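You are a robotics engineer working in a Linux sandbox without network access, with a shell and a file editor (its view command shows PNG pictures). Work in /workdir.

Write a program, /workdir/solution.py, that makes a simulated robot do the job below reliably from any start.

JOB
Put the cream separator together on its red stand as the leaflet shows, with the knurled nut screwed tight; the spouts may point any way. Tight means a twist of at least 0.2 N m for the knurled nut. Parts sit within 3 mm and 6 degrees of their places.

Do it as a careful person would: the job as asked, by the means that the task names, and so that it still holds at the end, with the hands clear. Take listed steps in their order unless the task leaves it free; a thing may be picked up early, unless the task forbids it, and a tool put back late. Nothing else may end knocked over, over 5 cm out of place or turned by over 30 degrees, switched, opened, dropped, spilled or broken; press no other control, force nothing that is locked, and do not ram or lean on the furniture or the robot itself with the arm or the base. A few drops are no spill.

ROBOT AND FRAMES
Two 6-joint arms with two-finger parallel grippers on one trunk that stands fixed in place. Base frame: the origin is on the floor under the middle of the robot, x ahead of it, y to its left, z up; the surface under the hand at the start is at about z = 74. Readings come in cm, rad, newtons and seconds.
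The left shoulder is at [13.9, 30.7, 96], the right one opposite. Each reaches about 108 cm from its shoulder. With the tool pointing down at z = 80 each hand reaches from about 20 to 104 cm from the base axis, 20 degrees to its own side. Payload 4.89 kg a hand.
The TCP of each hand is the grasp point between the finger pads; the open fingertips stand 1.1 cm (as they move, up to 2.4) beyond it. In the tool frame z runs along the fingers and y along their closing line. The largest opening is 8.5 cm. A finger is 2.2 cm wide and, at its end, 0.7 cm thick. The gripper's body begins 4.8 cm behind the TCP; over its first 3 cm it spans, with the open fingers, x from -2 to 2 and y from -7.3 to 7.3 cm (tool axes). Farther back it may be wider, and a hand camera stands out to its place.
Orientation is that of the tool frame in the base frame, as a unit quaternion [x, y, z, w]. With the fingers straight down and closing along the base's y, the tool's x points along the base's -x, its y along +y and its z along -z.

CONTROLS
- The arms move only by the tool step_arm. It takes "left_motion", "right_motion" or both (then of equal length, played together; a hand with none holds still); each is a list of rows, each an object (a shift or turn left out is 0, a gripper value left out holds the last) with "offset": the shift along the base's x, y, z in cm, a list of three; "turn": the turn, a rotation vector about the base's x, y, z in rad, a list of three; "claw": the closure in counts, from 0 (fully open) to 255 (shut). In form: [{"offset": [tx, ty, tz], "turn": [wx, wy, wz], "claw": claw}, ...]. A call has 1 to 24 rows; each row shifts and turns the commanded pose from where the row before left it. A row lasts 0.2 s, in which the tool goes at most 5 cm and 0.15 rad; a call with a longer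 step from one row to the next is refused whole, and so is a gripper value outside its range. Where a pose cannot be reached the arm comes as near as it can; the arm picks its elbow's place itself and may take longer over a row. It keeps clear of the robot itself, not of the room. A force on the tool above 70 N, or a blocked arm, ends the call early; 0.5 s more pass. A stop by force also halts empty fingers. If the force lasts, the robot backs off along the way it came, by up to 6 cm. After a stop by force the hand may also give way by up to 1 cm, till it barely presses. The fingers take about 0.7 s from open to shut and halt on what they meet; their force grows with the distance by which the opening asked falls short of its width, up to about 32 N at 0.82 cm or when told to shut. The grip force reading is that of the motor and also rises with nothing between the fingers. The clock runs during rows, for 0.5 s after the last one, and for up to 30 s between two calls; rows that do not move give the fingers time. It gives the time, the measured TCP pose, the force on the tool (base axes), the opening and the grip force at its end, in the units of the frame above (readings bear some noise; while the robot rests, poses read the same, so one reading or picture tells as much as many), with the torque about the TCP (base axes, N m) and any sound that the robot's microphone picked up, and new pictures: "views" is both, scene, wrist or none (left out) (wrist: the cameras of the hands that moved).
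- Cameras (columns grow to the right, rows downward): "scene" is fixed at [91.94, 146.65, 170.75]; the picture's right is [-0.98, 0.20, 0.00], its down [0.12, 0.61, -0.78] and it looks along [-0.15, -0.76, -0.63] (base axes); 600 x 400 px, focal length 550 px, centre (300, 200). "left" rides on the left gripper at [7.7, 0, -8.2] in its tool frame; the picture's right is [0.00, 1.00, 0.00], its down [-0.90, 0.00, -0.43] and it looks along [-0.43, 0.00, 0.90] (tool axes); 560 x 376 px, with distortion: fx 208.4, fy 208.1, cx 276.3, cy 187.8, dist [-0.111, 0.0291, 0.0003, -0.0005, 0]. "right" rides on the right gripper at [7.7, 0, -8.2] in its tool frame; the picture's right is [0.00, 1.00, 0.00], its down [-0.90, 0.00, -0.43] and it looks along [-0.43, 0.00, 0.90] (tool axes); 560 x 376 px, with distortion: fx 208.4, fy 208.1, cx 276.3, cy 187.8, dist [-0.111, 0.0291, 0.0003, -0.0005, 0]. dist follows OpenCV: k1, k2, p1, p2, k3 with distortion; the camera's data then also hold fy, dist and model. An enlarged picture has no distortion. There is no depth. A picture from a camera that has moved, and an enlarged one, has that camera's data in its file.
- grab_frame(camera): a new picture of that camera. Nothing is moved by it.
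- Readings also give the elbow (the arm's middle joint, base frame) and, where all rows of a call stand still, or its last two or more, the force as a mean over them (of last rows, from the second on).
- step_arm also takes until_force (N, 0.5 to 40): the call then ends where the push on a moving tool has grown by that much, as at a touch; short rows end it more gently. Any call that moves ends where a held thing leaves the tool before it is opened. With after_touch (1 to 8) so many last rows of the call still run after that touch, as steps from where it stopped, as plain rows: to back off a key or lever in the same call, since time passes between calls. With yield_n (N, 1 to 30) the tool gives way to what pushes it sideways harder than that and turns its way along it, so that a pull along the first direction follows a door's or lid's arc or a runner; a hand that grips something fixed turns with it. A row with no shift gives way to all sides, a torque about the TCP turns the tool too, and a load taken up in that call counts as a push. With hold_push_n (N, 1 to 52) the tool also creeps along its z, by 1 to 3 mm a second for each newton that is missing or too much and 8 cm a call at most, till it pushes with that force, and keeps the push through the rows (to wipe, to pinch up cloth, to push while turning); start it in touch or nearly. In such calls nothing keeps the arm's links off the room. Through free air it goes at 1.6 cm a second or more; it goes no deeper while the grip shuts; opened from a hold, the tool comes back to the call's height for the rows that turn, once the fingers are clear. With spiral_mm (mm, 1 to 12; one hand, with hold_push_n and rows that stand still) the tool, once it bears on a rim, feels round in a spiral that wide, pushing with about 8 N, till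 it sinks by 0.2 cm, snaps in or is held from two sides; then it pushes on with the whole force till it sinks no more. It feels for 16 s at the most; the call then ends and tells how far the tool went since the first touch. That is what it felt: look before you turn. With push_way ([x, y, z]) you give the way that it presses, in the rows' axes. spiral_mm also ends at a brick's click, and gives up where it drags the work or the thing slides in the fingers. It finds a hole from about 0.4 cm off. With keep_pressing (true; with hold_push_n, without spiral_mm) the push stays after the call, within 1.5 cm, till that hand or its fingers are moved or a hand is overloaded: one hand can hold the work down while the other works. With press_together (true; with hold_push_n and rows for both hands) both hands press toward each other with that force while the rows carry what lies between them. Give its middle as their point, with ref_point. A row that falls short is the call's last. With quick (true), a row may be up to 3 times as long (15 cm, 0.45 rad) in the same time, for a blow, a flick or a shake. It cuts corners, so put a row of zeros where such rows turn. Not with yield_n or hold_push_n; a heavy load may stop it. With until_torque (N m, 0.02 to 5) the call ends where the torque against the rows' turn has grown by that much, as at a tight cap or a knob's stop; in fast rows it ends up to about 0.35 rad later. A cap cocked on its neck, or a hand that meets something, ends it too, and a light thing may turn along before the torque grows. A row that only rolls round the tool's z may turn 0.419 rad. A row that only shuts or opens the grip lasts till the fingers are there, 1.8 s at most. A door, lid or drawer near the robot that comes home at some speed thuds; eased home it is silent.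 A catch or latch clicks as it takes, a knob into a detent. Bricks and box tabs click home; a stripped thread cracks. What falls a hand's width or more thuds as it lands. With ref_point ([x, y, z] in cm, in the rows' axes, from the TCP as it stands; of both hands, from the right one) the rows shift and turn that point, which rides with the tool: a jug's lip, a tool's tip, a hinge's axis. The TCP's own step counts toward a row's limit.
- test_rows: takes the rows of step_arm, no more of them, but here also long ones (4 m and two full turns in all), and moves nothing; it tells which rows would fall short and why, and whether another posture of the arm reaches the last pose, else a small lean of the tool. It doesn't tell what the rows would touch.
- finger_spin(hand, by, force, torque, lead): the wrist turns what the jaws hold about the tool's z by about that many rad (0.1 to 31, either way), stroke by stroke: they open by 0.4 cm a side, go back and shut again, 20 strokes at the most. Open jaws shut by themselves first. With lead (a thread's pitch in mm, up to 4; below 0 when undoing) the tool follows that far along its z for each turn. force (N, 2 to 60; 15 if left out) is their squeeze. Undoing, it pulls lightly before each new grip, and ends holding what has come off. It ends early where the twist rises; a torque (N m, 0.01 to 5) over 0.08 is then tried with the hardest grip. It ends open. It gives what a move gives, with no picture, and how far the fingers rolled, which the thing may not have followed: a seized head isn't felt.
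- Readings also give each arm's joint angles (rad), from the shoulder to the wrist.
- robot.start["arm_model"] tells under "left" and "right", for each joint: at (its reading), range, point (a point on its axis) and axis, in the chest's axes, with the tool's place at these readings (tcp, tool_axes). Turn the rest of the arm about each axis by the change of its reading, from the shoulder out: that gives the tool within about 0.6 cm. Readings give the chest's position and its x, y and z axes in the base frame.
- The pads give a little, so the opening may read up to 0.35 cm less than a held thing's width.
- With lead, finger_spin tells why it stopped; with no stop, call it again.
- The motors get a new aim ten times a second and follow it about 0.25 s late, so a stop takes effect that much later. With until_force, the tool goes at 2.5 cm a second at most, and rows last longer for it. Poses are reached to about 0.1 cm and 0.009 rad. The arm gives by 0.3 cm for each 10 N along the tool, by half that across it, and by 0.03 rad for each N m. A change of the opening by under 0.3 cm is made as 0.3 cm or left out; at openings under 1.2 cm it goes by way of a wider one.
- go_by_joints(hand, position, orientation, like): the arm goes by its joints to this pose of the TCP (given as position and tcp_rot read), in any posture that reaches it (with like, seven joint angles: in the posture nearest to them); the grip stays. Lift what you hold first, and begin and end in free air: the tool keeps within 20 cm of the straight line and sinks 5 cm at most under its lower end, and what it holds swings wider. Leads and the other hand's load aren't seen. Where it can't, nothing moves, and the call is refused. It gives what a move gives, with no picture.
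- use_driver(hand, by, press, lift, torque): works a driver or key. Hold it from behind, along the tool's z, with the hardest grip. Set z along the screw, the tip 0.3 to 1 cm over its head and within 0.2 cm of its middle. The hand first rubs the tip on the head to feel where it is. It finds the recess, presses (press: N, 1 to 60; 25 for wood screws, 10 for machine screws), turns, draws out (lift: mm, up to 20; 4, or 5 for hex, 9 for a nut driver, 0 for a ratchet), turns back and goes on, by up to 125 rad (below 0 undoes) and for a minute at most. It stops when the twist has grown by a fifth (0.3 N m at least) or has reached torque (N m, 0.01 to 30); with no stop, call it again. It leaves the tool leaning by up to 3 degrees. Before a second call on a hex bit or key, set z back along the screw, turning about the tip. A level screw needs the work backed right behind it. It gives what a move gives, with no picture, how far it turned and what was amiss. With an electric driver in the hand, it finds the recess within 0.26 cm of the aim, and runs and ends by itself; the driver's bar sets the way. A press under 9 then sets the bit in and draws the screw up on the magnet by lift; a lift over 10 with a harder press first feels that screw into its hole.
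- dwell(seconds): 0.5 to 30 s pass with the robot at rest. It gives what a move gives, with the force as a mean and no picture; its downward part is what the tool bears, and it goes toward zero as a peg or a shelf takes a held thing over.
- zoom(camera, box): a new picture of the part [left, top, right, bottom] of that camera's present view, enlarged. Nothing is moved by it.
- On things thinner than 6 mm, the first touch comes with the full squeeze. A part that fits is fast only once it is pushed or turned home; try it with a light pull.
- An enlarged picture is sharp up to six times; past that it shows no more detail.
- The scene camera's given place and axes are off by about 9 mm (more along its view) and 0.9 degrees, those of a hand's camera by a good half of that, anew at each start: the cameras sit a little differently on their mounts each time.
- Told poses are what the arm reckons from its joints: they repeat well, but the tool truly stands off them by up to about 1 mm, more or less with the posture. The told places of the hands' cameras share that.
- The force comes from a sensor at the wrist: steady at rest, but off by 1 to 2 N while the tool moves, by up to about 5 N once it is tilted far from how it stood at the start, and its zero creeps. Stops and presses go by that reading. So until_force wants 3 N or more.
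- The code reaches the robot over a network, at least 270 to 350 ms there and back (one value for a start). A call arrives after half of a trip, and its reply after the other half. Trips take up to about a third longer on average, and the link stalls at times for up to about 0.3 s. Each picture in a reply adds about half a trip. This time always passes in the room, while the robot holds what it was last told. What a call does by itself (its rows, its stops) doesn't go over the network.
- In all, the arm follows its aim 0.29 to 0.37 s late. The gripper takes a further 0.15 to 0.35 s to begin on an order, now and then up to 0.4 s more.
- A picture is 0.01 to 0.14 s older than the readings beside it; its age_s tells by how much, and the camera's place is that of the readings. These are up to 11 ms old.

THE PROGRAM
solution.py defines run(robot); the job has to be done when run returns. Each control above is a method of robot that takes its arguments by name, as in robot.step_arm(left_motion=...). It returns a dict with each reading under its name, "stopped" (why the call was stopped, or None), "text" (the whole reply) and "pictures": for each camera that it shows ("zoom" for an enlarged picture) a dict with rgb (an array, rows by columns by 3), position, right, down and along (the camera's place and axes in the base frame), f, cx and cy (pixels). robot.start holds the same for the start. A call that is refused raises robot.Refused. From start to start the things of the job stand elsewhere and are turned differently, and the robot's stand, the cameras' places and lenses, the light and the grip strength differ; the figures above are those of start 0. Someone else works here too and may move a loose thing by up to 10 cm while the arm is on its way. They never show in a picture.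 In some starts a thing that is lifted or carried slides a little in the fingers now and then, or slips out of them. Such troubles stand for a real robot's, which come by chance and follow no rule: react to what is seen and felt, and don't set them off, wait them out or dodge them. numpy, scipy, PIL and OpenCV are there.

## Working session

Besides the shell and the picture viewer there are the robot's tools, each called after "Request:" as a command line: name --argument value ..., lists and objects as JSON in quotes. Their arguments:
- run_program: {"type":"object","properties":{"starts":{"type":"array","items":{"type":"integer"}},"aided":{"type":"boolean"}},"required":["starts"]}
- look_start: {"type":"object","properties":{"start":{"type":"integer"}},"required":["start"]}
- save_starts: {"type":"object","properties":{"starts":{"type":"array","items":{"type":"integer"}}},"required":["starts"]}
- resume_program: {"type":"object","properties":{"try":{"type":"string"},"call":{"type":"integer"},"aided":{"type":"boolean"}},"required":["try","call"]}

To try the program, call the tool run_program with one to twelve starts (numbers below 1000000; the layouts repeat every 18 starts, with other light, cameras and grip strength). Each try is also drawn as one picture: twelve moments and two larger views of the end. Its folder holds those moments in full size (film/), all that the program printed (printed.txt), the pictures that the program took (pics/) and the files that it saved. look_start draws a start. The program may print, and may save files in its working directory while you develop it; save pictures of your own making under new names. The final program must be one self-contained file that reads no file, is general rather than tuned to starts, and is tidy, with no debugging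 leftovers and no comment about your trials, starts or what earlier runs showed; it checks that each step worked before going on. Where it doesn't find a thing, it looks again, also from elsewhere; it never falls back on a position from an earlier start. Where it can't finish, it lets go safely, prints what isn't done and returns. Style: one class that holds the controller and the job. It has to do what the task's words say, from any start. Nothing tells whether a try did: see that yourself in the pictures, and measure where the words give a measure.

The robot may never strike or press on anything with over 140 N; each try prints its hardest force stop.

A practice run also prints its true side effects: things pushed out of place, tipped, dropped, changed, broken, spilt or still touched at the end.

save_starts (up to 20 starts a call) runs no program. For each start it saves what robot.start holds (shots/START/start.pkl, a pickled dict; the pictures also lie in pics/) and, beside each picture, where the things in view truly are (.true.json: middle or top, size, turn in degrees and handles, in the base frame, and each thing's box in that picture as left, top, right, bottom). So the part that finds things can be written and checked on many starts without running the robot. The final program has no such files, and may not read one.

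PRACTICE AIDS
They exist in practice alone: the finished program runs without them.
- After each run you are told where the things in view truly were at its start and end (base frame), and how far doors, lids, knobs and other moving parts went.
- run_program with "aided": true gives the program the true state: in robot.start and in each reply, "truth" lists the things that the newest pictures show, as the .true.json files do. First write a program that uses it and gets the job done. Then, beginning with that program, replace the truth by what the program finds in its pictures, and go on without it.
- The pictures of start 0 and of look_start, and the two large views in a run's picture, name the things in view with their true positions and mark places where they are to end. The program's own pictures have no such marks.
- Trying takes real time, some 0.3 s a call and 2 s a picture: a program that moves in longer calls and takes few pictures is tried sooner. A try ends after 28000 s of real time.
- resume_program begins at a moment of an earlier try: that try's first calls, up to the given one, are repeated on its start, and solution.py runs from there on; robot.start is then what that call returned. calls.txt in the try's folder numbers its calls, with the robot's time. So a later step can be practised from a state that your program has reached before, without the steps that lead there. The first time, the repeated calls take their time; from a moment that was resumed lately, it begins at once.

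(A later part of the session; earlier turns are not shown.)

```bash
cd /workdir; ls; wc -l src/*.py dev.py; cat plan.py; cat build.sh; cat src/a_head.py
```

```text
__pycache__
build.sh
dev.py
devlib.py
e1.py
e2.py
e3.py
e4.py
e5.py
e6.py
ed.py
geo.py
mock.py
montage.py
pics
plan.py
runs
sep.py
shots
solution.py
src
start0
t1.py
t10.py
t11.py
t12.py
t13.py
t14.py
t15.py
t16.py
t17.py
t18.py
t19.py
t2.py
t20.py
t21.py
t22.py
t23.py
t3.py
t4.py
t5.py
t6.py
t7.py
t8.py
t9.py
tmp
vt.py
  186 src/a_head.py
  405 src/b_vision.py
  357 src/c_motion.py
  504 src/d_job.py
  128 dev.py
 1580 total
RESUME = None
SLACKS = {}
def tweak(which, d): pass
#!/bin/sh
cd /workdir; cat src/*.py > sep.py
if [ "$1" = final ]; then cp sep.py solution.py; else cat sep.py dev.py > solution.py; fi
python3 -m py_compile solution.py
"""Puts the cream separator together on its red stand, in the leaflet's order.

Every part is a body of revolution, so it is found and measured by the circles that it shows
to the hand camera. Lengths are in cm. A frame is a 4 x 4 matrix; a part's frame lies in the
middle of its foot. A tool pose is (x, y, z, yaw, lean about x, lean about y), with the yaw
unwrapped so that the last wrist joint stays within its range between two poses.
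"""
import itertools
from contextlib import suppress
from types import SimpleNamespace

import cv2
import numpy as np
from scipy.ndimage import gaussian_filter1d
from scipy.optimize import least_squares
from scipy.spatial.transform import Rotation
from scipy.special import jv

# outline: the section (radius, height); rims: the circles that show as edges;
# rest, seat: the foot's height over the table while waiting and when fitted;
# drop: how far over its seat it is let go; onto: the part that guides it in;
# holder: (radius, height) of what it waits on, cues: its circles;
# grip: radius of the pinched wall (0: across the middle), lowest and highest point of the
# pads' contact, width held, opening before; pipe: (height, length) of a spout's pipe.
PARTS = {
    'stand': dict(
        outline=[(0, 0), (3.5, 0), (5.6, 7.6), (5.6, 8.1), (5.13, 8.82), (4.69, 8.82), (4.69, 7.85),
                 (1.2, 7.85), (1.2, 8.5), (.48, 8.5), (.48, 10.1), (.3, 10.24), (0, 10.24)],
        rims=[(5.095, 8.79), (4.66, 8.79), (1.19, 8.47)], rest=0),
    'bowl bottom': dict(
        outline=[(0, 0), (3.9, 0), (3.9, .45), (3.25, .45), (3.1, 1.1), (1.15, 1.1), (1.15, 3), (.8, 3),
                 (.8, 7.95), (.75, 9.3), (0, 9.3)],
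        rims=[(3.9, .45), (3.1, 1.1), (.75, 9.3), (.47, 9.3)],
        rest=0, seat=8.5, onto='stand', grip=(0, 6.2, 9.3, 1.6, 4.5)),
    'rubber ring': dict(
        outline=[(3.35, 0), (3.8, 0), (3.8, .3), (3.35, .3)], rims=[(3.8, .3), (3.35, .3)],
        rest=2, seat=8.95, drop=1.15, onto='bowl bottom', holder=(6, 2), grip=(3.575, -.4, .3, .4, 1.8)),
    'skimming disc': dict(
        outline=[(0, 0), (2.9, 0), (2.9, .25), (1.15, 2.05), (0, 2.05)],
        rims=[(2.9, .25), (1.15, 2.05), (.85, 2.05)],
        rest=2.45, seat=9.95, onto='bowl bottom', holder=(1, 5.2), grip=(0, -.6, 1, 5.76, 7.2)),
    'necked disc': dict(
        outline=[(0, 0), (2.9, 0), (2.9, .25), (1.15, 2.05), (1.15, 3.6), (0, 3.6)],
        rims=[(2.9, .25), (1.15, 3.6), (.85, 3.6)],
        rest=2.45, seat=12.45, onto='bowl bottom', holder=(1, 5.2), grip=(0, 2.25, 3.6, 2.3, 4.5)),
    'bowl hood': dict(
        outline=[(0, 0), (3.6, 0), (3.6, 3.7), (1.6, 5.73), (1.6, 7.1), (1.5, 7.2), (0, 7.2)],
        rims=[(3.6, 3.7), (3.6, 0), (1.5, 7.2), (.85, 7.2)],
        rest=0, seat=9.15, onto='bowl bottom', grip=(0, 5.9, 7.2, 3.17, 5.2)),
    'knurled nut': dict(
        outline=[(0, 0), (1.5, 0), (1.5, 1.1), (1.42, 1.2), (0, 1.2)],
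        rims=[(1.42, 1.2), (.82, 1.2), (1.5, 0)],
        rest=0, seat=16.45, onto='bowl bottom', grip=(0, .25, 1.2, 2.95, 5)),
    'skim milk spout': dict(
        outline=[(5.2, 0), (5.55, 0), (5.55, 6.6), (5.45, 6.75), (5.15, 7.08), (4.9, 7.08), (5.1, 4.2),
                 (3.25, 6.06), (3.05, 6.06), (5.2, 3.6)],
        rims=[(5.12, 7.08), (3.25, 6.06), (3.05, 6.06), (5.55, 0)],
        rest=0, seat=8.12, drop=.18, onto='stand', grip=(5.25, 5.75, 7.08, .75, 1.9), pipe=(5.05, 11.45)),
    'cream spout': dict(
        outline=[(5.2, 0), (5.55, 0), (5.55, 2.8), (5.15, 3.24), (4.9, 3.24), (5.1, 1), (1.97, 1.98),
                 (1.97, 1.7), (5.2, .5)],
        rims=[(5.15, 3.24), (1.97, 1.98), (5.55, 0)],
        rest=0, seat=14.5, drop=.1, onto='skim milk spout', grip=(5.3, 1.75, 3.24, .77, 2.2), pipe=(1.2, 10.5)),
    'float chamber': dict(
        outline=[(5.2, 0), (5.6, 0), (5.6, 4), (5.2, 4.65), (4.95, 4.65), (5.1, 1.47), (3.3, 1.47),
                 (3.3, 2.4), (3.1, 2.4), (3.1, 1.47), (0, 1.47), (0, 1.2), (5.2, 1.2)],
        rims=[(5.2, 4.65), (3.22, 2.4), (.27, 1.47), (5.6, 0)],
        rest=0, seat=17.03, drop=.12, onto='cream spout', grip=(5.3, 2.85, 4.65, .72, 2.2)),
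    'float': dict(
        outline=[(0, 0), (2.8, 0), (2.8, 1.1), (2.73, 1.2), (.65, 1.2), (.65, 2.75), (.61, 2.8), (0, 2.8)],
        rims=[(2.73, 1.2), (2.8, 0), (.61, 2.8)],
        rest=0, seat=18.55, onto='float chamber', grip=(0, 1.45, 2.8, 1.3, 3.2)),
    'milk tank': dict(
        outline=[(0, 0), (5.5, 0), (8.3, 4), (9.15, 7.95), (8.85, 7.95), (8, 4), (5.3, .95), (1.12, .95),
                 (1.12, 2.9), (0, 2.9)],
        rims=[(9.1, 7.95), (1.12, 2.9), (.72, 2.9)],
        rest=0, seat=21.08, drop=.12, onto='float chamber', grip=(8.6, 5.45, 7.95, .45, 2.4), flare=.17),
    'tap plug': dict(
        outline=[(0, 0), (.55, 0), (.55, 1.2), (.4, 1.5), (.4, 7.8), (.9, 7.8), (.9, 9.15), (.57, 9.5), (0, 9.5)],
        rims=[(.9, 9.15), (.9, 7.8)], cues=[(2.2, -.1), (1.2, 2.05)],
        rest=.8, seat=22.3, onto='milk tank', holder=(2.2, 2.9), grip=(0, 7.7, 9.5, 1.8, 4)),
}
ORDER = (['bowl bottom', 'rubber ring'] + 5 * ['skimming disc'] +
         ['necked disc', 'bowl hood', 'knurled nut', 'skim milk spout', 'cream spout',
          'float chamber', 'float', 'milk tank', 'tap plug'])
# Where a part shows its colour (radius, height), and that colour against the table's as the
# logarithms of red to green, blue to green and brightness.
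STEEL = (-.18, .3, .05)
TINTS = {
    'bowl bottom': (2.3, 1.1, STEEL), 'rubber ring': (3.57, .3, (.37, 0, -.4)),
    'skimming disc': (2, 1.2, STEEL), 'necked disc': (2, 1.2, (.08, -.6, -.5)),
    'bowl hood': (2.6, 4.75, STEEL), 'knurled nut': (1.15, 1.2, (0, -.2, -.1)),
    'skim milk spout': (4, 5.4, (-.5, .6, -1.1)), 'cream spout': (3.2, 1.65, (0, -.55, -.2)),
    'float chamber': (2, 1.47, STEEL), 'float': (1.8, 1.2, STEEL),
    'milk tank': (4, 1, STEEL), 'tap plug': (.6, 9.5, (-.05, .1, -1)),
}
LEAFLET = (21, 15.1, 26.5)     # half its width, how far back and how high its top edge is
DISC_PITCH = .5                # how much higher each skimming disc sits than the last
TIGHT = .35                    # N m on the nut; the job asks for 0.2
SLACK = .22                    # how far from its seat a fitted part may be; the job allows 0.3
TABLE = 74.0                   # first guess of the table's height
DOWN = np.diag([-1., 1., -1.])
UP = np.array([0., 0., 1.])
TURNS = np.arange(24) * np.pi / 12


def spin(vector):
    """Rotation matrices of rotation vectors."""
    vector = np.asarray(vector, float)
    return Rotation.from_rotvec(vector.reshape(-1, 3)).as_matrix().reshape(vector.shape + (3,))


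def frame(origin, axes=np.eye(3)):
    origin, axes = np.asarray(origin, float), np.asarray(axes, float)
    result = np.zeros(np.broadcast_shapes(origin.shape[:-1], axes.shape[:-2]) + (4, 4))
    result[..., :3, :3], result[..., :3, 3], result[..., 3, 3] = axes, origin, 1
    return result


def carry(frames, points):
    """Points given in these frames, as seen from outside."""
    return points @ np.swapaxes(frames[..., :3, :3], -1, -2) + frames[..., None, :3, 3]


def norm(vectors):
    return np.sqrt(np.square(vectors).sum(-1))


def unit(vectors):
    return vectors / (norm(vectors)[..., None] + 1e-9)


def circle(radius, height, angles):
    return np.stack(np.broadcast_arrays(radius * np.cos(angles), radius * np.sin(angles), height), -1)


def swing(axis):
    """Rotation vectors of the shortest turns from straight up to these axes."""
    return unit(np.cross(UP, axis)) * np.arccos(np.clip(axis[..., 2:], -1, 1))


def turned(angles):
    """Frames turned about the upright by these angles."""
    return frame(np.zeros(3), spin(np.asarray(angles)[..., None] * UP))


def tool_frames(poses):
    lean = np.concatenate([poses[..., 4:], np.zeros_like(poses[..., :1])], -1)
    return frame(poses[..., :3], spin(poses[..., 3:4] * UP) @ spin(lean) @ DOWN)


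def fingertip(gap):
    """How far the fingertips stand beyond the TCP at this opening."""
    return 5.715 * np.sqrt(1 - (gap / 11.43 - .1028) ** 2) - 3.283


def extent(kind):
    """A part's radius and height."""
    return np.max(PARTS[kind]['outline'], 0)


def lowest(kind, pose):
    """The height of a part's lowest point."""
    radii, heights = np.transpose(PARTS[kind]['outline'])
    return pose[2, 3] + np.min(heights * pose[2, 2] - radii * norm(pose[:2, 2]))


class Assembler:
    """Holds the controller and the job."""

    def __init__(self, robot):
        self.robot = robot
        self.state = robot.start
        self.random = np.random.default_rng(0)
        self.hand, self.helper = 'left', 'right'
        self.table = TABLE
        self.mount_error = np.zeros(6)
        self.leaflet = None
        self.stack = []
        self.waiting = []
        self.holders = []
        self.held = None
        self.lost_at = {}
        self.empty_places = []
        self.unreached = []
        self.sections = {kind: self.section(kind) for kind in PARTS}
```

```bash
cd /workdir; cat src/b_vision.py
```

```text
    # ------------------------------------------------------------------ pictures

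    def tool(self, hand=None):
        hand = hand or self.hand
        return frame(self.state[hand + '_position'],
                     Rotation.from_quat(self.state[hand + '_tcp_rot']).as_matrix())

    def gap(self, hand=None):
        return self.state[(hand or self.hand) + '_finger_gap']

    def view_of(self, picture, camera):
        """A picture with its camera's data and the boxes of the fingers that hide part of it."""
        boxes = []
        if camera != 'scene':
            half = self.gap(camera) / 2
            tip = fingertip(2 * half)
            for side in (1, -1):
                for x, inner, outer, back, end in ((1.25, half - .12, half + 1, 4, -.15),
                                                   (1.55, half - .12, half + 2.2, 7, 2.9),
                                                   (2.1, 0, half + 4, 11, 4.9)):
                    boxes.append((self.tool(camera), (-x, side * inner, tip - back), (x, side * outer, tip - end)))
        axes = np.array([picture['right'], picture['down'], picture['along']]).T
        return SimpleNamespace(rgb=picture['rgb'], place=frame(picture['position'], axes), camera=camera,
                               focal=np.array([picture['f'], picture.get('fy', picture['f'])]),
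                               centre=np.array([picture['cx'], picture['cy']]),
                               dist=picture.get('dist', (0, 0)), boxes=boxes, fields={})

    def eye(self, view):
        """The frame of a view's camera, corrected for how the working hand's camera truly sits."""
        if view.camera != self.hand:
            return view.place
        return view.place @ frame(self.mount_error[:3], spin(self.mount_error[3:]))

    def project(self, view, points):
        eye = self.eye(view)
        local = (points - eye[:3, 3]) @ eye[:3, :3]
        flat = local[..., :2] / np.maximum(local[..., 2:], .01)
        square = np.minimum(np.square(flat).sum(-1, keepdims=True), 9)
        return view.centre + view.focal * flat * (1 + view.dist[0] * square + view.dist[1] * square ** 2)

    def zoom(self, box):
        reply = self.robot.zoom(camera=self.hand, box=[int(round(edge)) for edge in box])
        return self.view_of(reply['pictures']['zoom'], self.hand)

    def wide_view(self):
        return self.view_of(self.robot.grab_frame(camera=self.hand)['pictures'][self.hand], self.hand)

    def close_view(self, kind, pose, margin=1.):
        """An enlarged picture of the place where a part is thought to be."""
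        lens = self.view_of(self.robot.start['pictures'][self.hand], self.hand)
        start = frame(self.robot.start[self.hand + '_position'],
                      Rotation.from_quat(self.robot.start[self.hand + '_tcp_rot']).as_matrix())
        lens.place = self.tool() @ np.linalg.inv(start) @ lens.place
        angles = np.arange(12) * np.pi / 6
        points = np.vstack([circle(r + margin, z, angles) for r, z in PARTS[kind]['outline']])
        size = np.array(lens.rgb.shape[1::-1])
        pixels = np.clip(self.project(lens, carry(pose, points)), 0, size)
        half = size * max(np.max(np.ptp(pixels, axis=0) / size), 1 / 6) / 2
        middle = np.clip((pixels.min(0) + pixels.max(0)) / 2, half, size - half)
        return self.zoom([*(middle - half), *(middle + half)])

    @staticmethod
    def edge_field(rgb, blur):
        """Per pixel, the gradient's doubled direction and its energy, scaled so that faint edges have 1."""
        image = cv2.GaussianBlur(np.sqrt(rgb.astype(np.float32) + 8), (0, 0), blur)
        dx, dy = (cv2.Sobel(image, -1, *order) * (.6 * blur) for order in ((1, 0), (0, 1)))
        xx, yy, xy = (cv2.transform(product, np.ones((1, 3))) for product in (dx * dx, dy * dy, dx * dy))
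        return np.dstack([xx - yy, 2 * xy, xx + yy])

    def edges_at(self, view, pixels, normals, blur):
        """How well edges at these pixels agree with these normals (-1 to 1), and how strong they are."""
        if blur not in view.fields:
            view.fields[blur] = self.edge_field(view.rgb, blur)
        spots = np.clip(pixels, -9, 9999).astype(np.float32)
        values = cv2.remap(view.fields[blur], spots, None, cv2.INTER_LINEAR)
        x, y = normals[..., 0], normals[..., 1]
        across = values[..., 0] * (x * x - y * y) + values[..., 1] * 2 * x * y
        return across / (values[..., 2] + 1), across + values[..., 2]

    @staticmethod
    def section(kind):
        """A part's section as a mask of 50 pixels per cm, a little shrunk."""
        mask = np.zeros((600, 600), np.uint8)
        cv2.fillPoly(mask, [np.int32(np.round(np.array(PARTS[kind]['outline']) * 50))], 1)
        return cv2.erode(mask, np.ones((5, 5), np.uint8)) > 0

    def in_sight(self, view, points, bodies=()):
        """Which points lie in the picture, hidden by neither fingers, leaflet nor these (kind, frame)."""
        pixels = self.project(view, points)
        seen = ((pixels > 3) & (pixels < np.array(view.rgb.shape[1::-1]) - 4)).all(-1)
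        eye = self.eye(view)[None, :3, 3]
        boxes = list(view.boxes)
        if self.leaflet is not None:
            sheet = self.leaflet @ frame([0, 0, 0], spin([-np.arctan2(*LEAFLET[1:]), 0, 0]))
            boxes.append((sheet, (-LEAFLET[0], 0, 0), (LEAFLET[0], 1, np.hypot(*LEAFLET[1:]))))
        for place, *corners in boxes:
            back = np.linalg.inv(place)
            origin = carry(back, eye)
            reach = (np.array(corners)[:, None] - origin) / (carry(back, points) - origin + 1e-9)
            enter, leave = reach.min(0).max(-1), reach.max(0).min(-1)
            seen &= (enter > leave) | (enter > 1) | (leave < 0)
        for kind, place in bodies:
            back = np.linalg.inv(place)
            local, origin = carry(back, points)[:, None], carry(back, eye)[0]
            levels = np.arange(.05, extent(kind)[1], .1)
            share = (levels - local[..., 2]) / (origin[2] - local[..., 2])
            radii = norm(local[..., :2] + share[..., None] * (origin[:2] - local[..., :2]))
            solid = self.sections[kind][np.int32(levels * 50), np.int32(np.minimum(radii * 50, 599))]
            seen &= ~(solid & (share > 0)).any(1)
        return seen

    def normals(self, view, points, tangents):
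        along = unit(self.project(view, points + .01 * tangents) - self.project(view, points))
        return along[..., ::-1] * (1, -1)

    def contour(self, kind, pose, view, others=()):
        """The points of a part's rims and side lines that a view sees (in its frame), and their normals."""
        points, tangents = [], []
        for radius, height in PARTS[kind]['rims']:
            angles = np.linspace(0, 2 * np.pi, int(40 * np.sqrt(radius)), endpoint=False)
            points.append(circle(radius, height, angles))
            tangents.append(circle(1, 0, angles + np.pi / 2))
        x, y, _ = carry(np.linalg.inv(pose), self.eye(view)[None, :3, 3])[0]
        outline = PARTS[kind]['outline']
        for (radius, low), (next_radius, high) in zip(outline, outline[1:]):
            if radius == next_radius < .8 * np.hypot(x, y) and high - low > 1:
                for side in (1, -1):
                    angle = np.arctan2(y, x) + side * np.arccos(radius / np.hypot(x, y))
                    points.append(circle(radius, np.arange(low + .2, high - .1, .3), angle))
                    tangents.append(np.tile(UP, (len(points[-1]), 1)))
        points, tangents = np.vstack(points), np.vstack(tangents)
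        seen = self.in_sight(view, carry(pose, points), [(kind, pose), *others])
        return points[seen], self.normals(view, carry(pose, points[seen]), tangents[seen] @ pose[:3, :3].T)

    def match(self, kind, pose, view, width, others=()):
        """Contour points, the edge pixels found within this many pixels of them, and their normals."""
        points, normals = self.contour(kind, pose, view, others)
        if len(points) == 0:
            return points, normals, normals
        steps = np.arange(-width, width + .01, .25)
        line = self.project(view, carry(pose, points))[:, None] + normals[:, None] * steps[:, None]
        agreement, strength = self.edges_at(view, line, normals[:, None], 1.)
        peak = np.zeros(strength.shape, bool)
        peak[:, 1:-1] = (strength[:, 1:-1] >= strength[:, :-2]) & (strength[:, 1:-1] > strength[:, 2:])
        worth = peak * (agreement > .3) * np.abs(strength) ** .25 * np.exp(-(steps / width) ** 2)
        found = worth.max(1) > 0
        return points[found], line[np.arange(len(line)), worth.argmax(1)][found], normals[found]

    def misfit(self, pose, views, matches):
        """Distances in pixels between contour and edges, softened for outliers and weighed as 25 readings."""
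        misses = np.concatenate([((self.project(view, carry(pose, points)) - pixels) * normals).sum(-1)
                                 for view, (points, pixels, normals) in zip(views, matches)]) / .6
        return np.sign(misses) * np.sqrt(np.log1p(misses ** 2) * 25 * len(views) / max(len(misses), 50))

    def agreement(self, kind, poses, views, blur, thin, others=()):
        """From -1 to 1, how well a part's contour lies on edges, for frames near the first one."""
        total, count = np.zeros(len(poses)), 0
        for view in views:
            points, normals = (array[::thin] for array in self.contour(kind, poses[0], view, others))
            if len(points):
                total += self.edges_at(view, self.project(view, carry(poses, points)), normals, blur)[0].sum(1)
                count += len(points)
        return total / max(count, 60 / thin)

    def fit(self, kind, pose, views, spread, axes=None, others=(), tries=2500):
        """The frame that lays a part's contour on the edges in these views, and how well (0 to 1).

        spread gives the likely shifts and turns from pose, along and about the given axes.
        """
        spread = np.array(spread) + 1e-4
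        axes = frame(pose[:3, 3] + UP * extent(kind)[1] / 2) if axes is None else axes
        inner = np.linalg.inv(axes) @ pose

        def moved(change):
            change = change * spread
            return axes @ frame(change[..., :3], spin(change[..., 3:])) @ inner

        best = np.zeros((1, 6))
        for scale, blur, count in ((1, 3., tries), (.3, 2., tries // 2), (.1, 1., tries // 3)):
            noise = self.random.normal(size=(count, 6)) * self.random.choice([.4, 1, 1.6], (count, 1))
            changes = np.vstack([best, best[self.random.integers(len(best), size=count)] + scale * noise])
            worth = self.agreement(kind, moved(changes), views, blur, 2, others) - .015 * norm(changes)
            best = changes[np.argsort(-worth)[:10]]
        change = best[0]
        for width in (4, 2.5, 2):
            matches = [self.match(kind, moved(change), view, width, others) for view in views]
            change = least_squares(lambda x: np.r_[self.misfit(moved(x), views, matches), x], change,
                                   max_nfev=12).x
        return moved(change), self.agreement(kind, moved(change[None]), views, 1., 1, others)[0]

    # ------------------------------------------------------------------ finding things

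    def from_above(self, view, middle, step, cells):
        """A view redrawn on a level square round a point, rows along y, and where it is valid."""
        def grid(count):
            line = (np.arange(count) + .5 - count / 2) * step * cells / count
            return middle + np.stack(np.broadcast_arrays(line[None], line[:, None], 0), -1)
        coarse = grid(cells // 4)
        pixels = np.clip(self.project(view, coarse), -99, 9999).astype(np.float32)
        image = cv2.remap(view.rgb, cv2.resize(pixels, (cells, cells)), None, cv2.INTER_CUBIC)
        valid = np.uint8(self.in_sight(view, coarse.reshape(-1, 3)).reshape(coarse.shape[:2]))
        valid = cv2.erode(valid, np.ones((3, 3), np.uint8), borderValue=0)
        return image, cv2.resize(np.float32(valid), (cells, cells))

    def spot_stand(self, views):
        """Where the views show a red disc of the stand's size and height, and how clearly."""
        middle, step, cells = np.array([70, 0, self.table + 7.5]), .5, 320
        distance = np.hypot(*np.mgrid[-22:23, -22:23]) * step
        disc, ring = distance < 5.6, (distance > 8) & (distance < 11)
        total = 0
        for view in views:
            image, valid = self.from_above(view, middle, step, cells)
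            red, green, blue = np.moveaxis(np.float32(image), -1, 0)
            mask = valid * ((red + 4 > 2.1 * (green + 4)) & (red > 1.5 * blue) & (red > 40))
            total = total + cv2.filter2D(mask, -1, disc / disc.sum() - .5 * ring / ring.sum())
        cell = np.array(np.unravel_index(total.argmax(), total.shape))[::-1]
        return np.r_[middle[:2] + (cell + .5 - cells / 2) * step, self.table], total.max()

    def calibrate(self, views):
        """Fits the hand camera's seat and the stand's place together to several views of the stand."""
        stand = self.stack[0]
        poses = [self.fit('stand', stand.pose, [view], (1, 1, .5, 0, 0, 0)) for view in views]
        good = [(view, pose) for view, (pose, quality) in zip(views, poses) if quality > .4]
        if len(good) < 3:
            return False
        views, poses = zip(*good)
        guess = np.r_[np.zeros(6), stand.pose[:2, 3], TABLE]
        spread = np.r_[.4, .4, .4, .01, .01, .01, 9, 9, .05]
        change = np.zeros(9)

        def apply(x):
            values = guess + x * spread
            self.mount_error, stand.pose, self.table = values[:6], frame(values[6:]), values[8]

        def residuals(x):
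            apply(x)
            return np.r_[self.misfit(stand.pose, views, matches), x]

        centres = [self.project(view, carry(pose, circle(5, 8.8, np.arange(4) * np.pi / 2))) for view, pose in good]

        def rough(x):
            apply(x)
            marks = carry(stand.pose, circle(5, 8.8, np.arange(4) * np.pi / 2))
            return np.r_[np.ravel([self.project(view, marks) - pixels for view, pixels in zip(views, centres)]), x]

        change = least_squares(rough, change, loss='soft_l1').x
        for width in (4, 2.5, 2):
            apply(change)
            matches = [self.match('stand', stand.pose, view, width) for view in views]
            change = least_squares(residuals, change, max_nfev=20).x
        apply(change)
        return self.fit('stand', stand.pose, views, np.zeros(6), tries=9)[1] > .4

    def find_leaflet(self, views):
        """Finds the leaflet by its four edges. Its frame lies in the middle of its lower edge, y backward."""
        half, back, high = LEAFLET
        corners = np.array([(-half, 0, .4), (half, 0, .4), (half, back, high), (-half, back, high), (-half, 0, .4)])
        shares = (np.arange(14)[:, None, None] + .5) / 14
        points = (corners[:-1] + shares * np.diff(corners, axis=0)).reshape(-1, 3)
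        tangents = np.tile(unit(np.diff(corners, axis=0)), (14, 1))

        def frames(guesses):
            return self.stack[0].pose @ turned(guesses[:, 0]) @ frame(np.c_[guesses[:, 1:], np.zeros(len(guesses))])

        guesses = np.array(list(itertools.product(np.arange(0, 2 * np.pi, .07), np.arange(-12, 13, 3.),
                                                  np.arange(8, 21, 1.5))))
        for blur, scale, keep in ((3., 1, 60), (3., .5, 30), (2., .25, 10), (2., .12, 5), (1., .06, 5), (1., 0, 1)):
            places = frames(guesses)
            spots, ways = carry(places, points), tangents @ np.swapaxes(places[:, :3, :3], 1, 2)
            worth = sum(self.edges_at(view, self.project(view, spots), self.normals(view, spots, ways),
                                      blur)[0].mean(1) for view in views)
            best = np.repeat(guesses[np.argsort(-worth)[:keep]], 1500 // keep, 0)
            guesses = best + scale * self.random.normal(size=best.shape) * (.04, 2, 1)
        self.leaflet = frames(guesses[:1])[0]
        return worth.max()

    def candidates(self, views, wanted):
        """Likely (score, kind, foot) for each wanted (kind, rest height), by voting for circles."""
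        step, cells = .16, 800
        middle = np.r_[self.stack[0].pose[:2, 3], self.table + 3]
        waves = np.fft.fftfreq(cells)[None] + 1j * np.fft.fftfreq(cells)[:, None]
        rings = np.int32(np.abs(waves[:, :cells // 2 + 1]) * 4000 + .5)
        votes = {want: np.zeros((cells, cells), np.float32) for want in wanted}
        weights = {want: np.full((cells, cells), .6, np.float32) for want in wanted}
        for view in views:
            image, valid = self.from_above(view, middle, step, cells)
            field = self.edge_field(image, 1.)
            field = field[..., :2] / (field[..., 2:] + 1) * valid[..., None]
            twist = np.exp(2j * np.angle(waves[:, :cells // 2 + 1]))
            spectrum = np.fft.rfft2(field[..., 0]) * twist.real + np.fft.rfft2(field[..., 1]) * twist.imag
            eye = self.eye(view)[:3, 3] - middle
            nadir = eye[:2] / step + cells / 2 - .5
            for kind, rest in wanted:
                rims = [rim for rim in PARTS[kind]['rims'] if rim[1] > 0] + PARTS[kind].get('cues', [])
                for radius, height in rims:
                    scale = eye[2] / (eye[2] - (rest + height - 3))
                    size = radius * scale / step
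                    kernel = -jv(2, np.arange(3000) / 4000 * 2 * np.pi * size)
                    vote = np.float32(np.fft.irfft2(spectrum * kernel[rings]))
                    cover = cv2.blur(valid, (int(2 * size) | 1,) * 2)
                    share = np.sqrt(radius) / np.sqrt([r for r, _ in rims]).sum()
                    shift = np.c_[np.eye(2) / scale, nadir * (1 - 1 / scale)]
                    votes[kind, rest] += share * cv2.warpAffine(vote, shift, (cells, cells))
                    weights[kind, rest] += share * cv2.warpAffine(cover, shift, (cells, cells))
        found = []
        for kind, rest in wanted:
            worth = np.float32(votes[kind, rest] / weights[kind, rest])
            for _ in range(ORDER.count(kind) + 4):
                _, score, _, cell = cv2.minMaxLoc(worth)
                cv2.circle(worth, cell, 12, 0, -1)
                place = middle[:2] + (np.array(cell) + .5 - cells / 2) * step
                found.append((score, kind, np.r_[place, self.table + rest]))
        return sorted(found, key=lambda entry: -entry[0])

    def colours(self, view, points, bodies=()):
        """The logarithmic colours, as in TINTS, at points of a view; not a number where it can't see."""
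        pixels = np.float32(np.clip(self.project(view, points), -9, 9999))
        red, green, blue = np.log(cv2.remap(view.rgb, pixels[None], None, cv2.INTER_LINEAR)[0] + 8.).T
        return np.where(self.in_sight(view, points, bodies)[:, None], np.c_[red - green, blue - green, green], np.nan)

    def tint_match(self, kind, pose, views):
        """From 0 to 1, how well the colour at a place suits a kind of part."""
        radius, height, tint = TINTS[kind]
        angles = np.arange(24) * np.pi / 12
        around = np.r_[pose[:2, 3], self.table] + circle(extent(kind)[0] + 2, 0, angles)
        found = []
        for view in views:
            own, ground = (self.colours(view, points, [(kind, pose)])
                           for points in (carry(pose, circle(radius, height, angles)), around))
            if min(np.isfinite(own).sum(), np.isfinite(ground).sum()) > 15:
                found.append(np.nanmedian(own, 0) - np.nanmedian(ground, 0))
        if not found:
            return .5
        return np.exp(-.5 * np.square((np.mean(found, 0) - tint) / (.2, .33, .65)).sum())

    def with_heading(self, kind, pose, views):
        """The part's frame with its x along a spout's pipe, or along the rails that bear the ring."""
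        if 'pipe' in PARTS[kind]:
            height, length = PARTS[kind]['pipe']
            angles = np.arange(180) * np.pi / 90
            points = carry(pose, circle(np.linspace(6.5, length - .5, 6), height, angles[:, None]).reshape(-1, 3))
            worth = np.zeros(180)
            for view in views:
                hue = self.colours(view, points, [(kind, pose)])[:, :2] @ TINTS[kind][2][:2]
                if np.isfinite(hue).any():
                    worth = worth + np.nan_to_num(np.clip(hue - np.nanmedian(hue), 0, .3)).reshape(180, -1).sum(1)
            return pose @ turned(angles[np.argmax(gaussian_filter1d(worth, 2, mode='wrap'))])
        if kind == 'rubber ring' and self.at_rest(kind, pose):
            inside = np.hypot(*np.mgrid[:64, :64] - 31.5) < 28
            total = np.zeros(2)
            for view in views:
                image, valid = self.from_above(view, pose[:3, 3], .1, 64)
                field = self.edge_field(image, 1.5)
                total += (field[..., :2] / (field[..., 2:] + 3) * valid[..., None])[inside].sum(0)
            return frame(pose[:3, 3]) @ turned(np.arctan2(total[1], total[0]) / 2 + np.pi / 2)
        return pose

    def crowded(self, kind, foot):
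        """Whether a part here would overlap the leaflet or a thing that is known."""
        along, behind, _ = carry(np.linalg.inv(self.leaflet), foot[None])[0]
        return (abs(along) < LEAFLET[0] and 0 < behind < 25) or any(
            norm(thing.pose[:2, 3] - foot[:2]) < .85 * (extent(kind)[0] + extent(thing.kind)[0])
            for thing in self.stack[:1] + self.waiting)

    def missing(self):
        """The kinds of the parts that are neither fitted nor known to be waiting somewhere."""
        kinds = ORDER[len(self.stack) - 1:]
        for thing in self.waiting:
            kinds.remove(thing.kind)
        return kinds

    def recognise(self, views, fallen=False):
        """Adds the missing parts that these views show to the waiting ones."""
        wanted = [(kind, rest) for kind in dict.fromkeys(self.missing())
                  for rest in {PARTS[kind]['rest'], 0 if fallen else PARTS[kind]['rest']}]
        scored = []
        for vote, kind, foot in self.candidates(views, wanted):
            near = sorted((view for view in views if self.in_sight(view, foot[None] + UP * extent(kind)[1])[0]),
                          key=lambda view: norm(self.eye(view)[:2, 3] - foot[:2]) / view.focal[0])[:3]
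            known_empty = any(norm(foot - place) < 1.5 for place in self.empty_places)
            if vote > .2 and near and not known_empty and not self.crowded(kind, foot):
                pose, quality = self.fit(kind, frame(foot), near, (.15, .15, 0, 0, 0, 0), tries=30)
                scored.append((quality * (.3 + .7 * self.tint_match(kind, pose, near)), kind, pose, near))
        for score, kind, pose, near in sorted(scored, key=lambda entry: -entry[0]):
            if score > .4 and kind in self.missing() and not self.crowded(kind, pose[:3, 3]):
                self.waiting.append(SimpleNamespace(kind=kind, pose=self.with_heading(kind, pose, near)))

    def spot_fallen(self, kind, around, views):
        """Adds a part to the waiting ones if the views show it near a point, however it is tilted."""
        spots = np.array(sorted(itertools.product(np.arange(-10, 10.1, .5), repeat=2), key=lambda spot: np.hypot(*spot)))
        spots = spots[norm(spots) < 11] + around[:2]
        known = np.array([thing.pose[:2, 3] for thing in self.stack + self.waiting])
        spots = spots[norm(spots[:, None] - known).min(1) > 2.5]
        middle, guesses = UP * extent(kind)[1] / 2, []
        for index, lift in itertools.product(range(400), (0, 1.2, 2.4) if 'holder' in PARTS[kind] else (0,)):
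            pose = frame(np.zeros(3), spin(2.4 * index * UP) @ spin([0, np.arccos(1 - index / 200), 0])) @ frame(-middle)
            poses = frame(np.c_[spots, np.full(len(spots), self.table + lift - lowest(kind, pose))]) @ pose
            worth = self.agreement(kind, poses, views, 2., 4)
            guesses.append((worth.max(), poses[worth.argmax()]))
        guesses.sort(key=lambda guess: -guess[0])
        fits = [self.fit(kind, pose, views, (.3, .3, .5, .1, .1, 0), tries=900) for _, pose in guesses[:15]]
        pose, quality = max(fits, key=lambda fit: fit[1])
        if quality > .5 and lowest(kind, pose) > self.table - .5:
            self.waiting.append(SimpleNamespace(kind=kind, pose=self.with_heading(kind, pose, views)))
```

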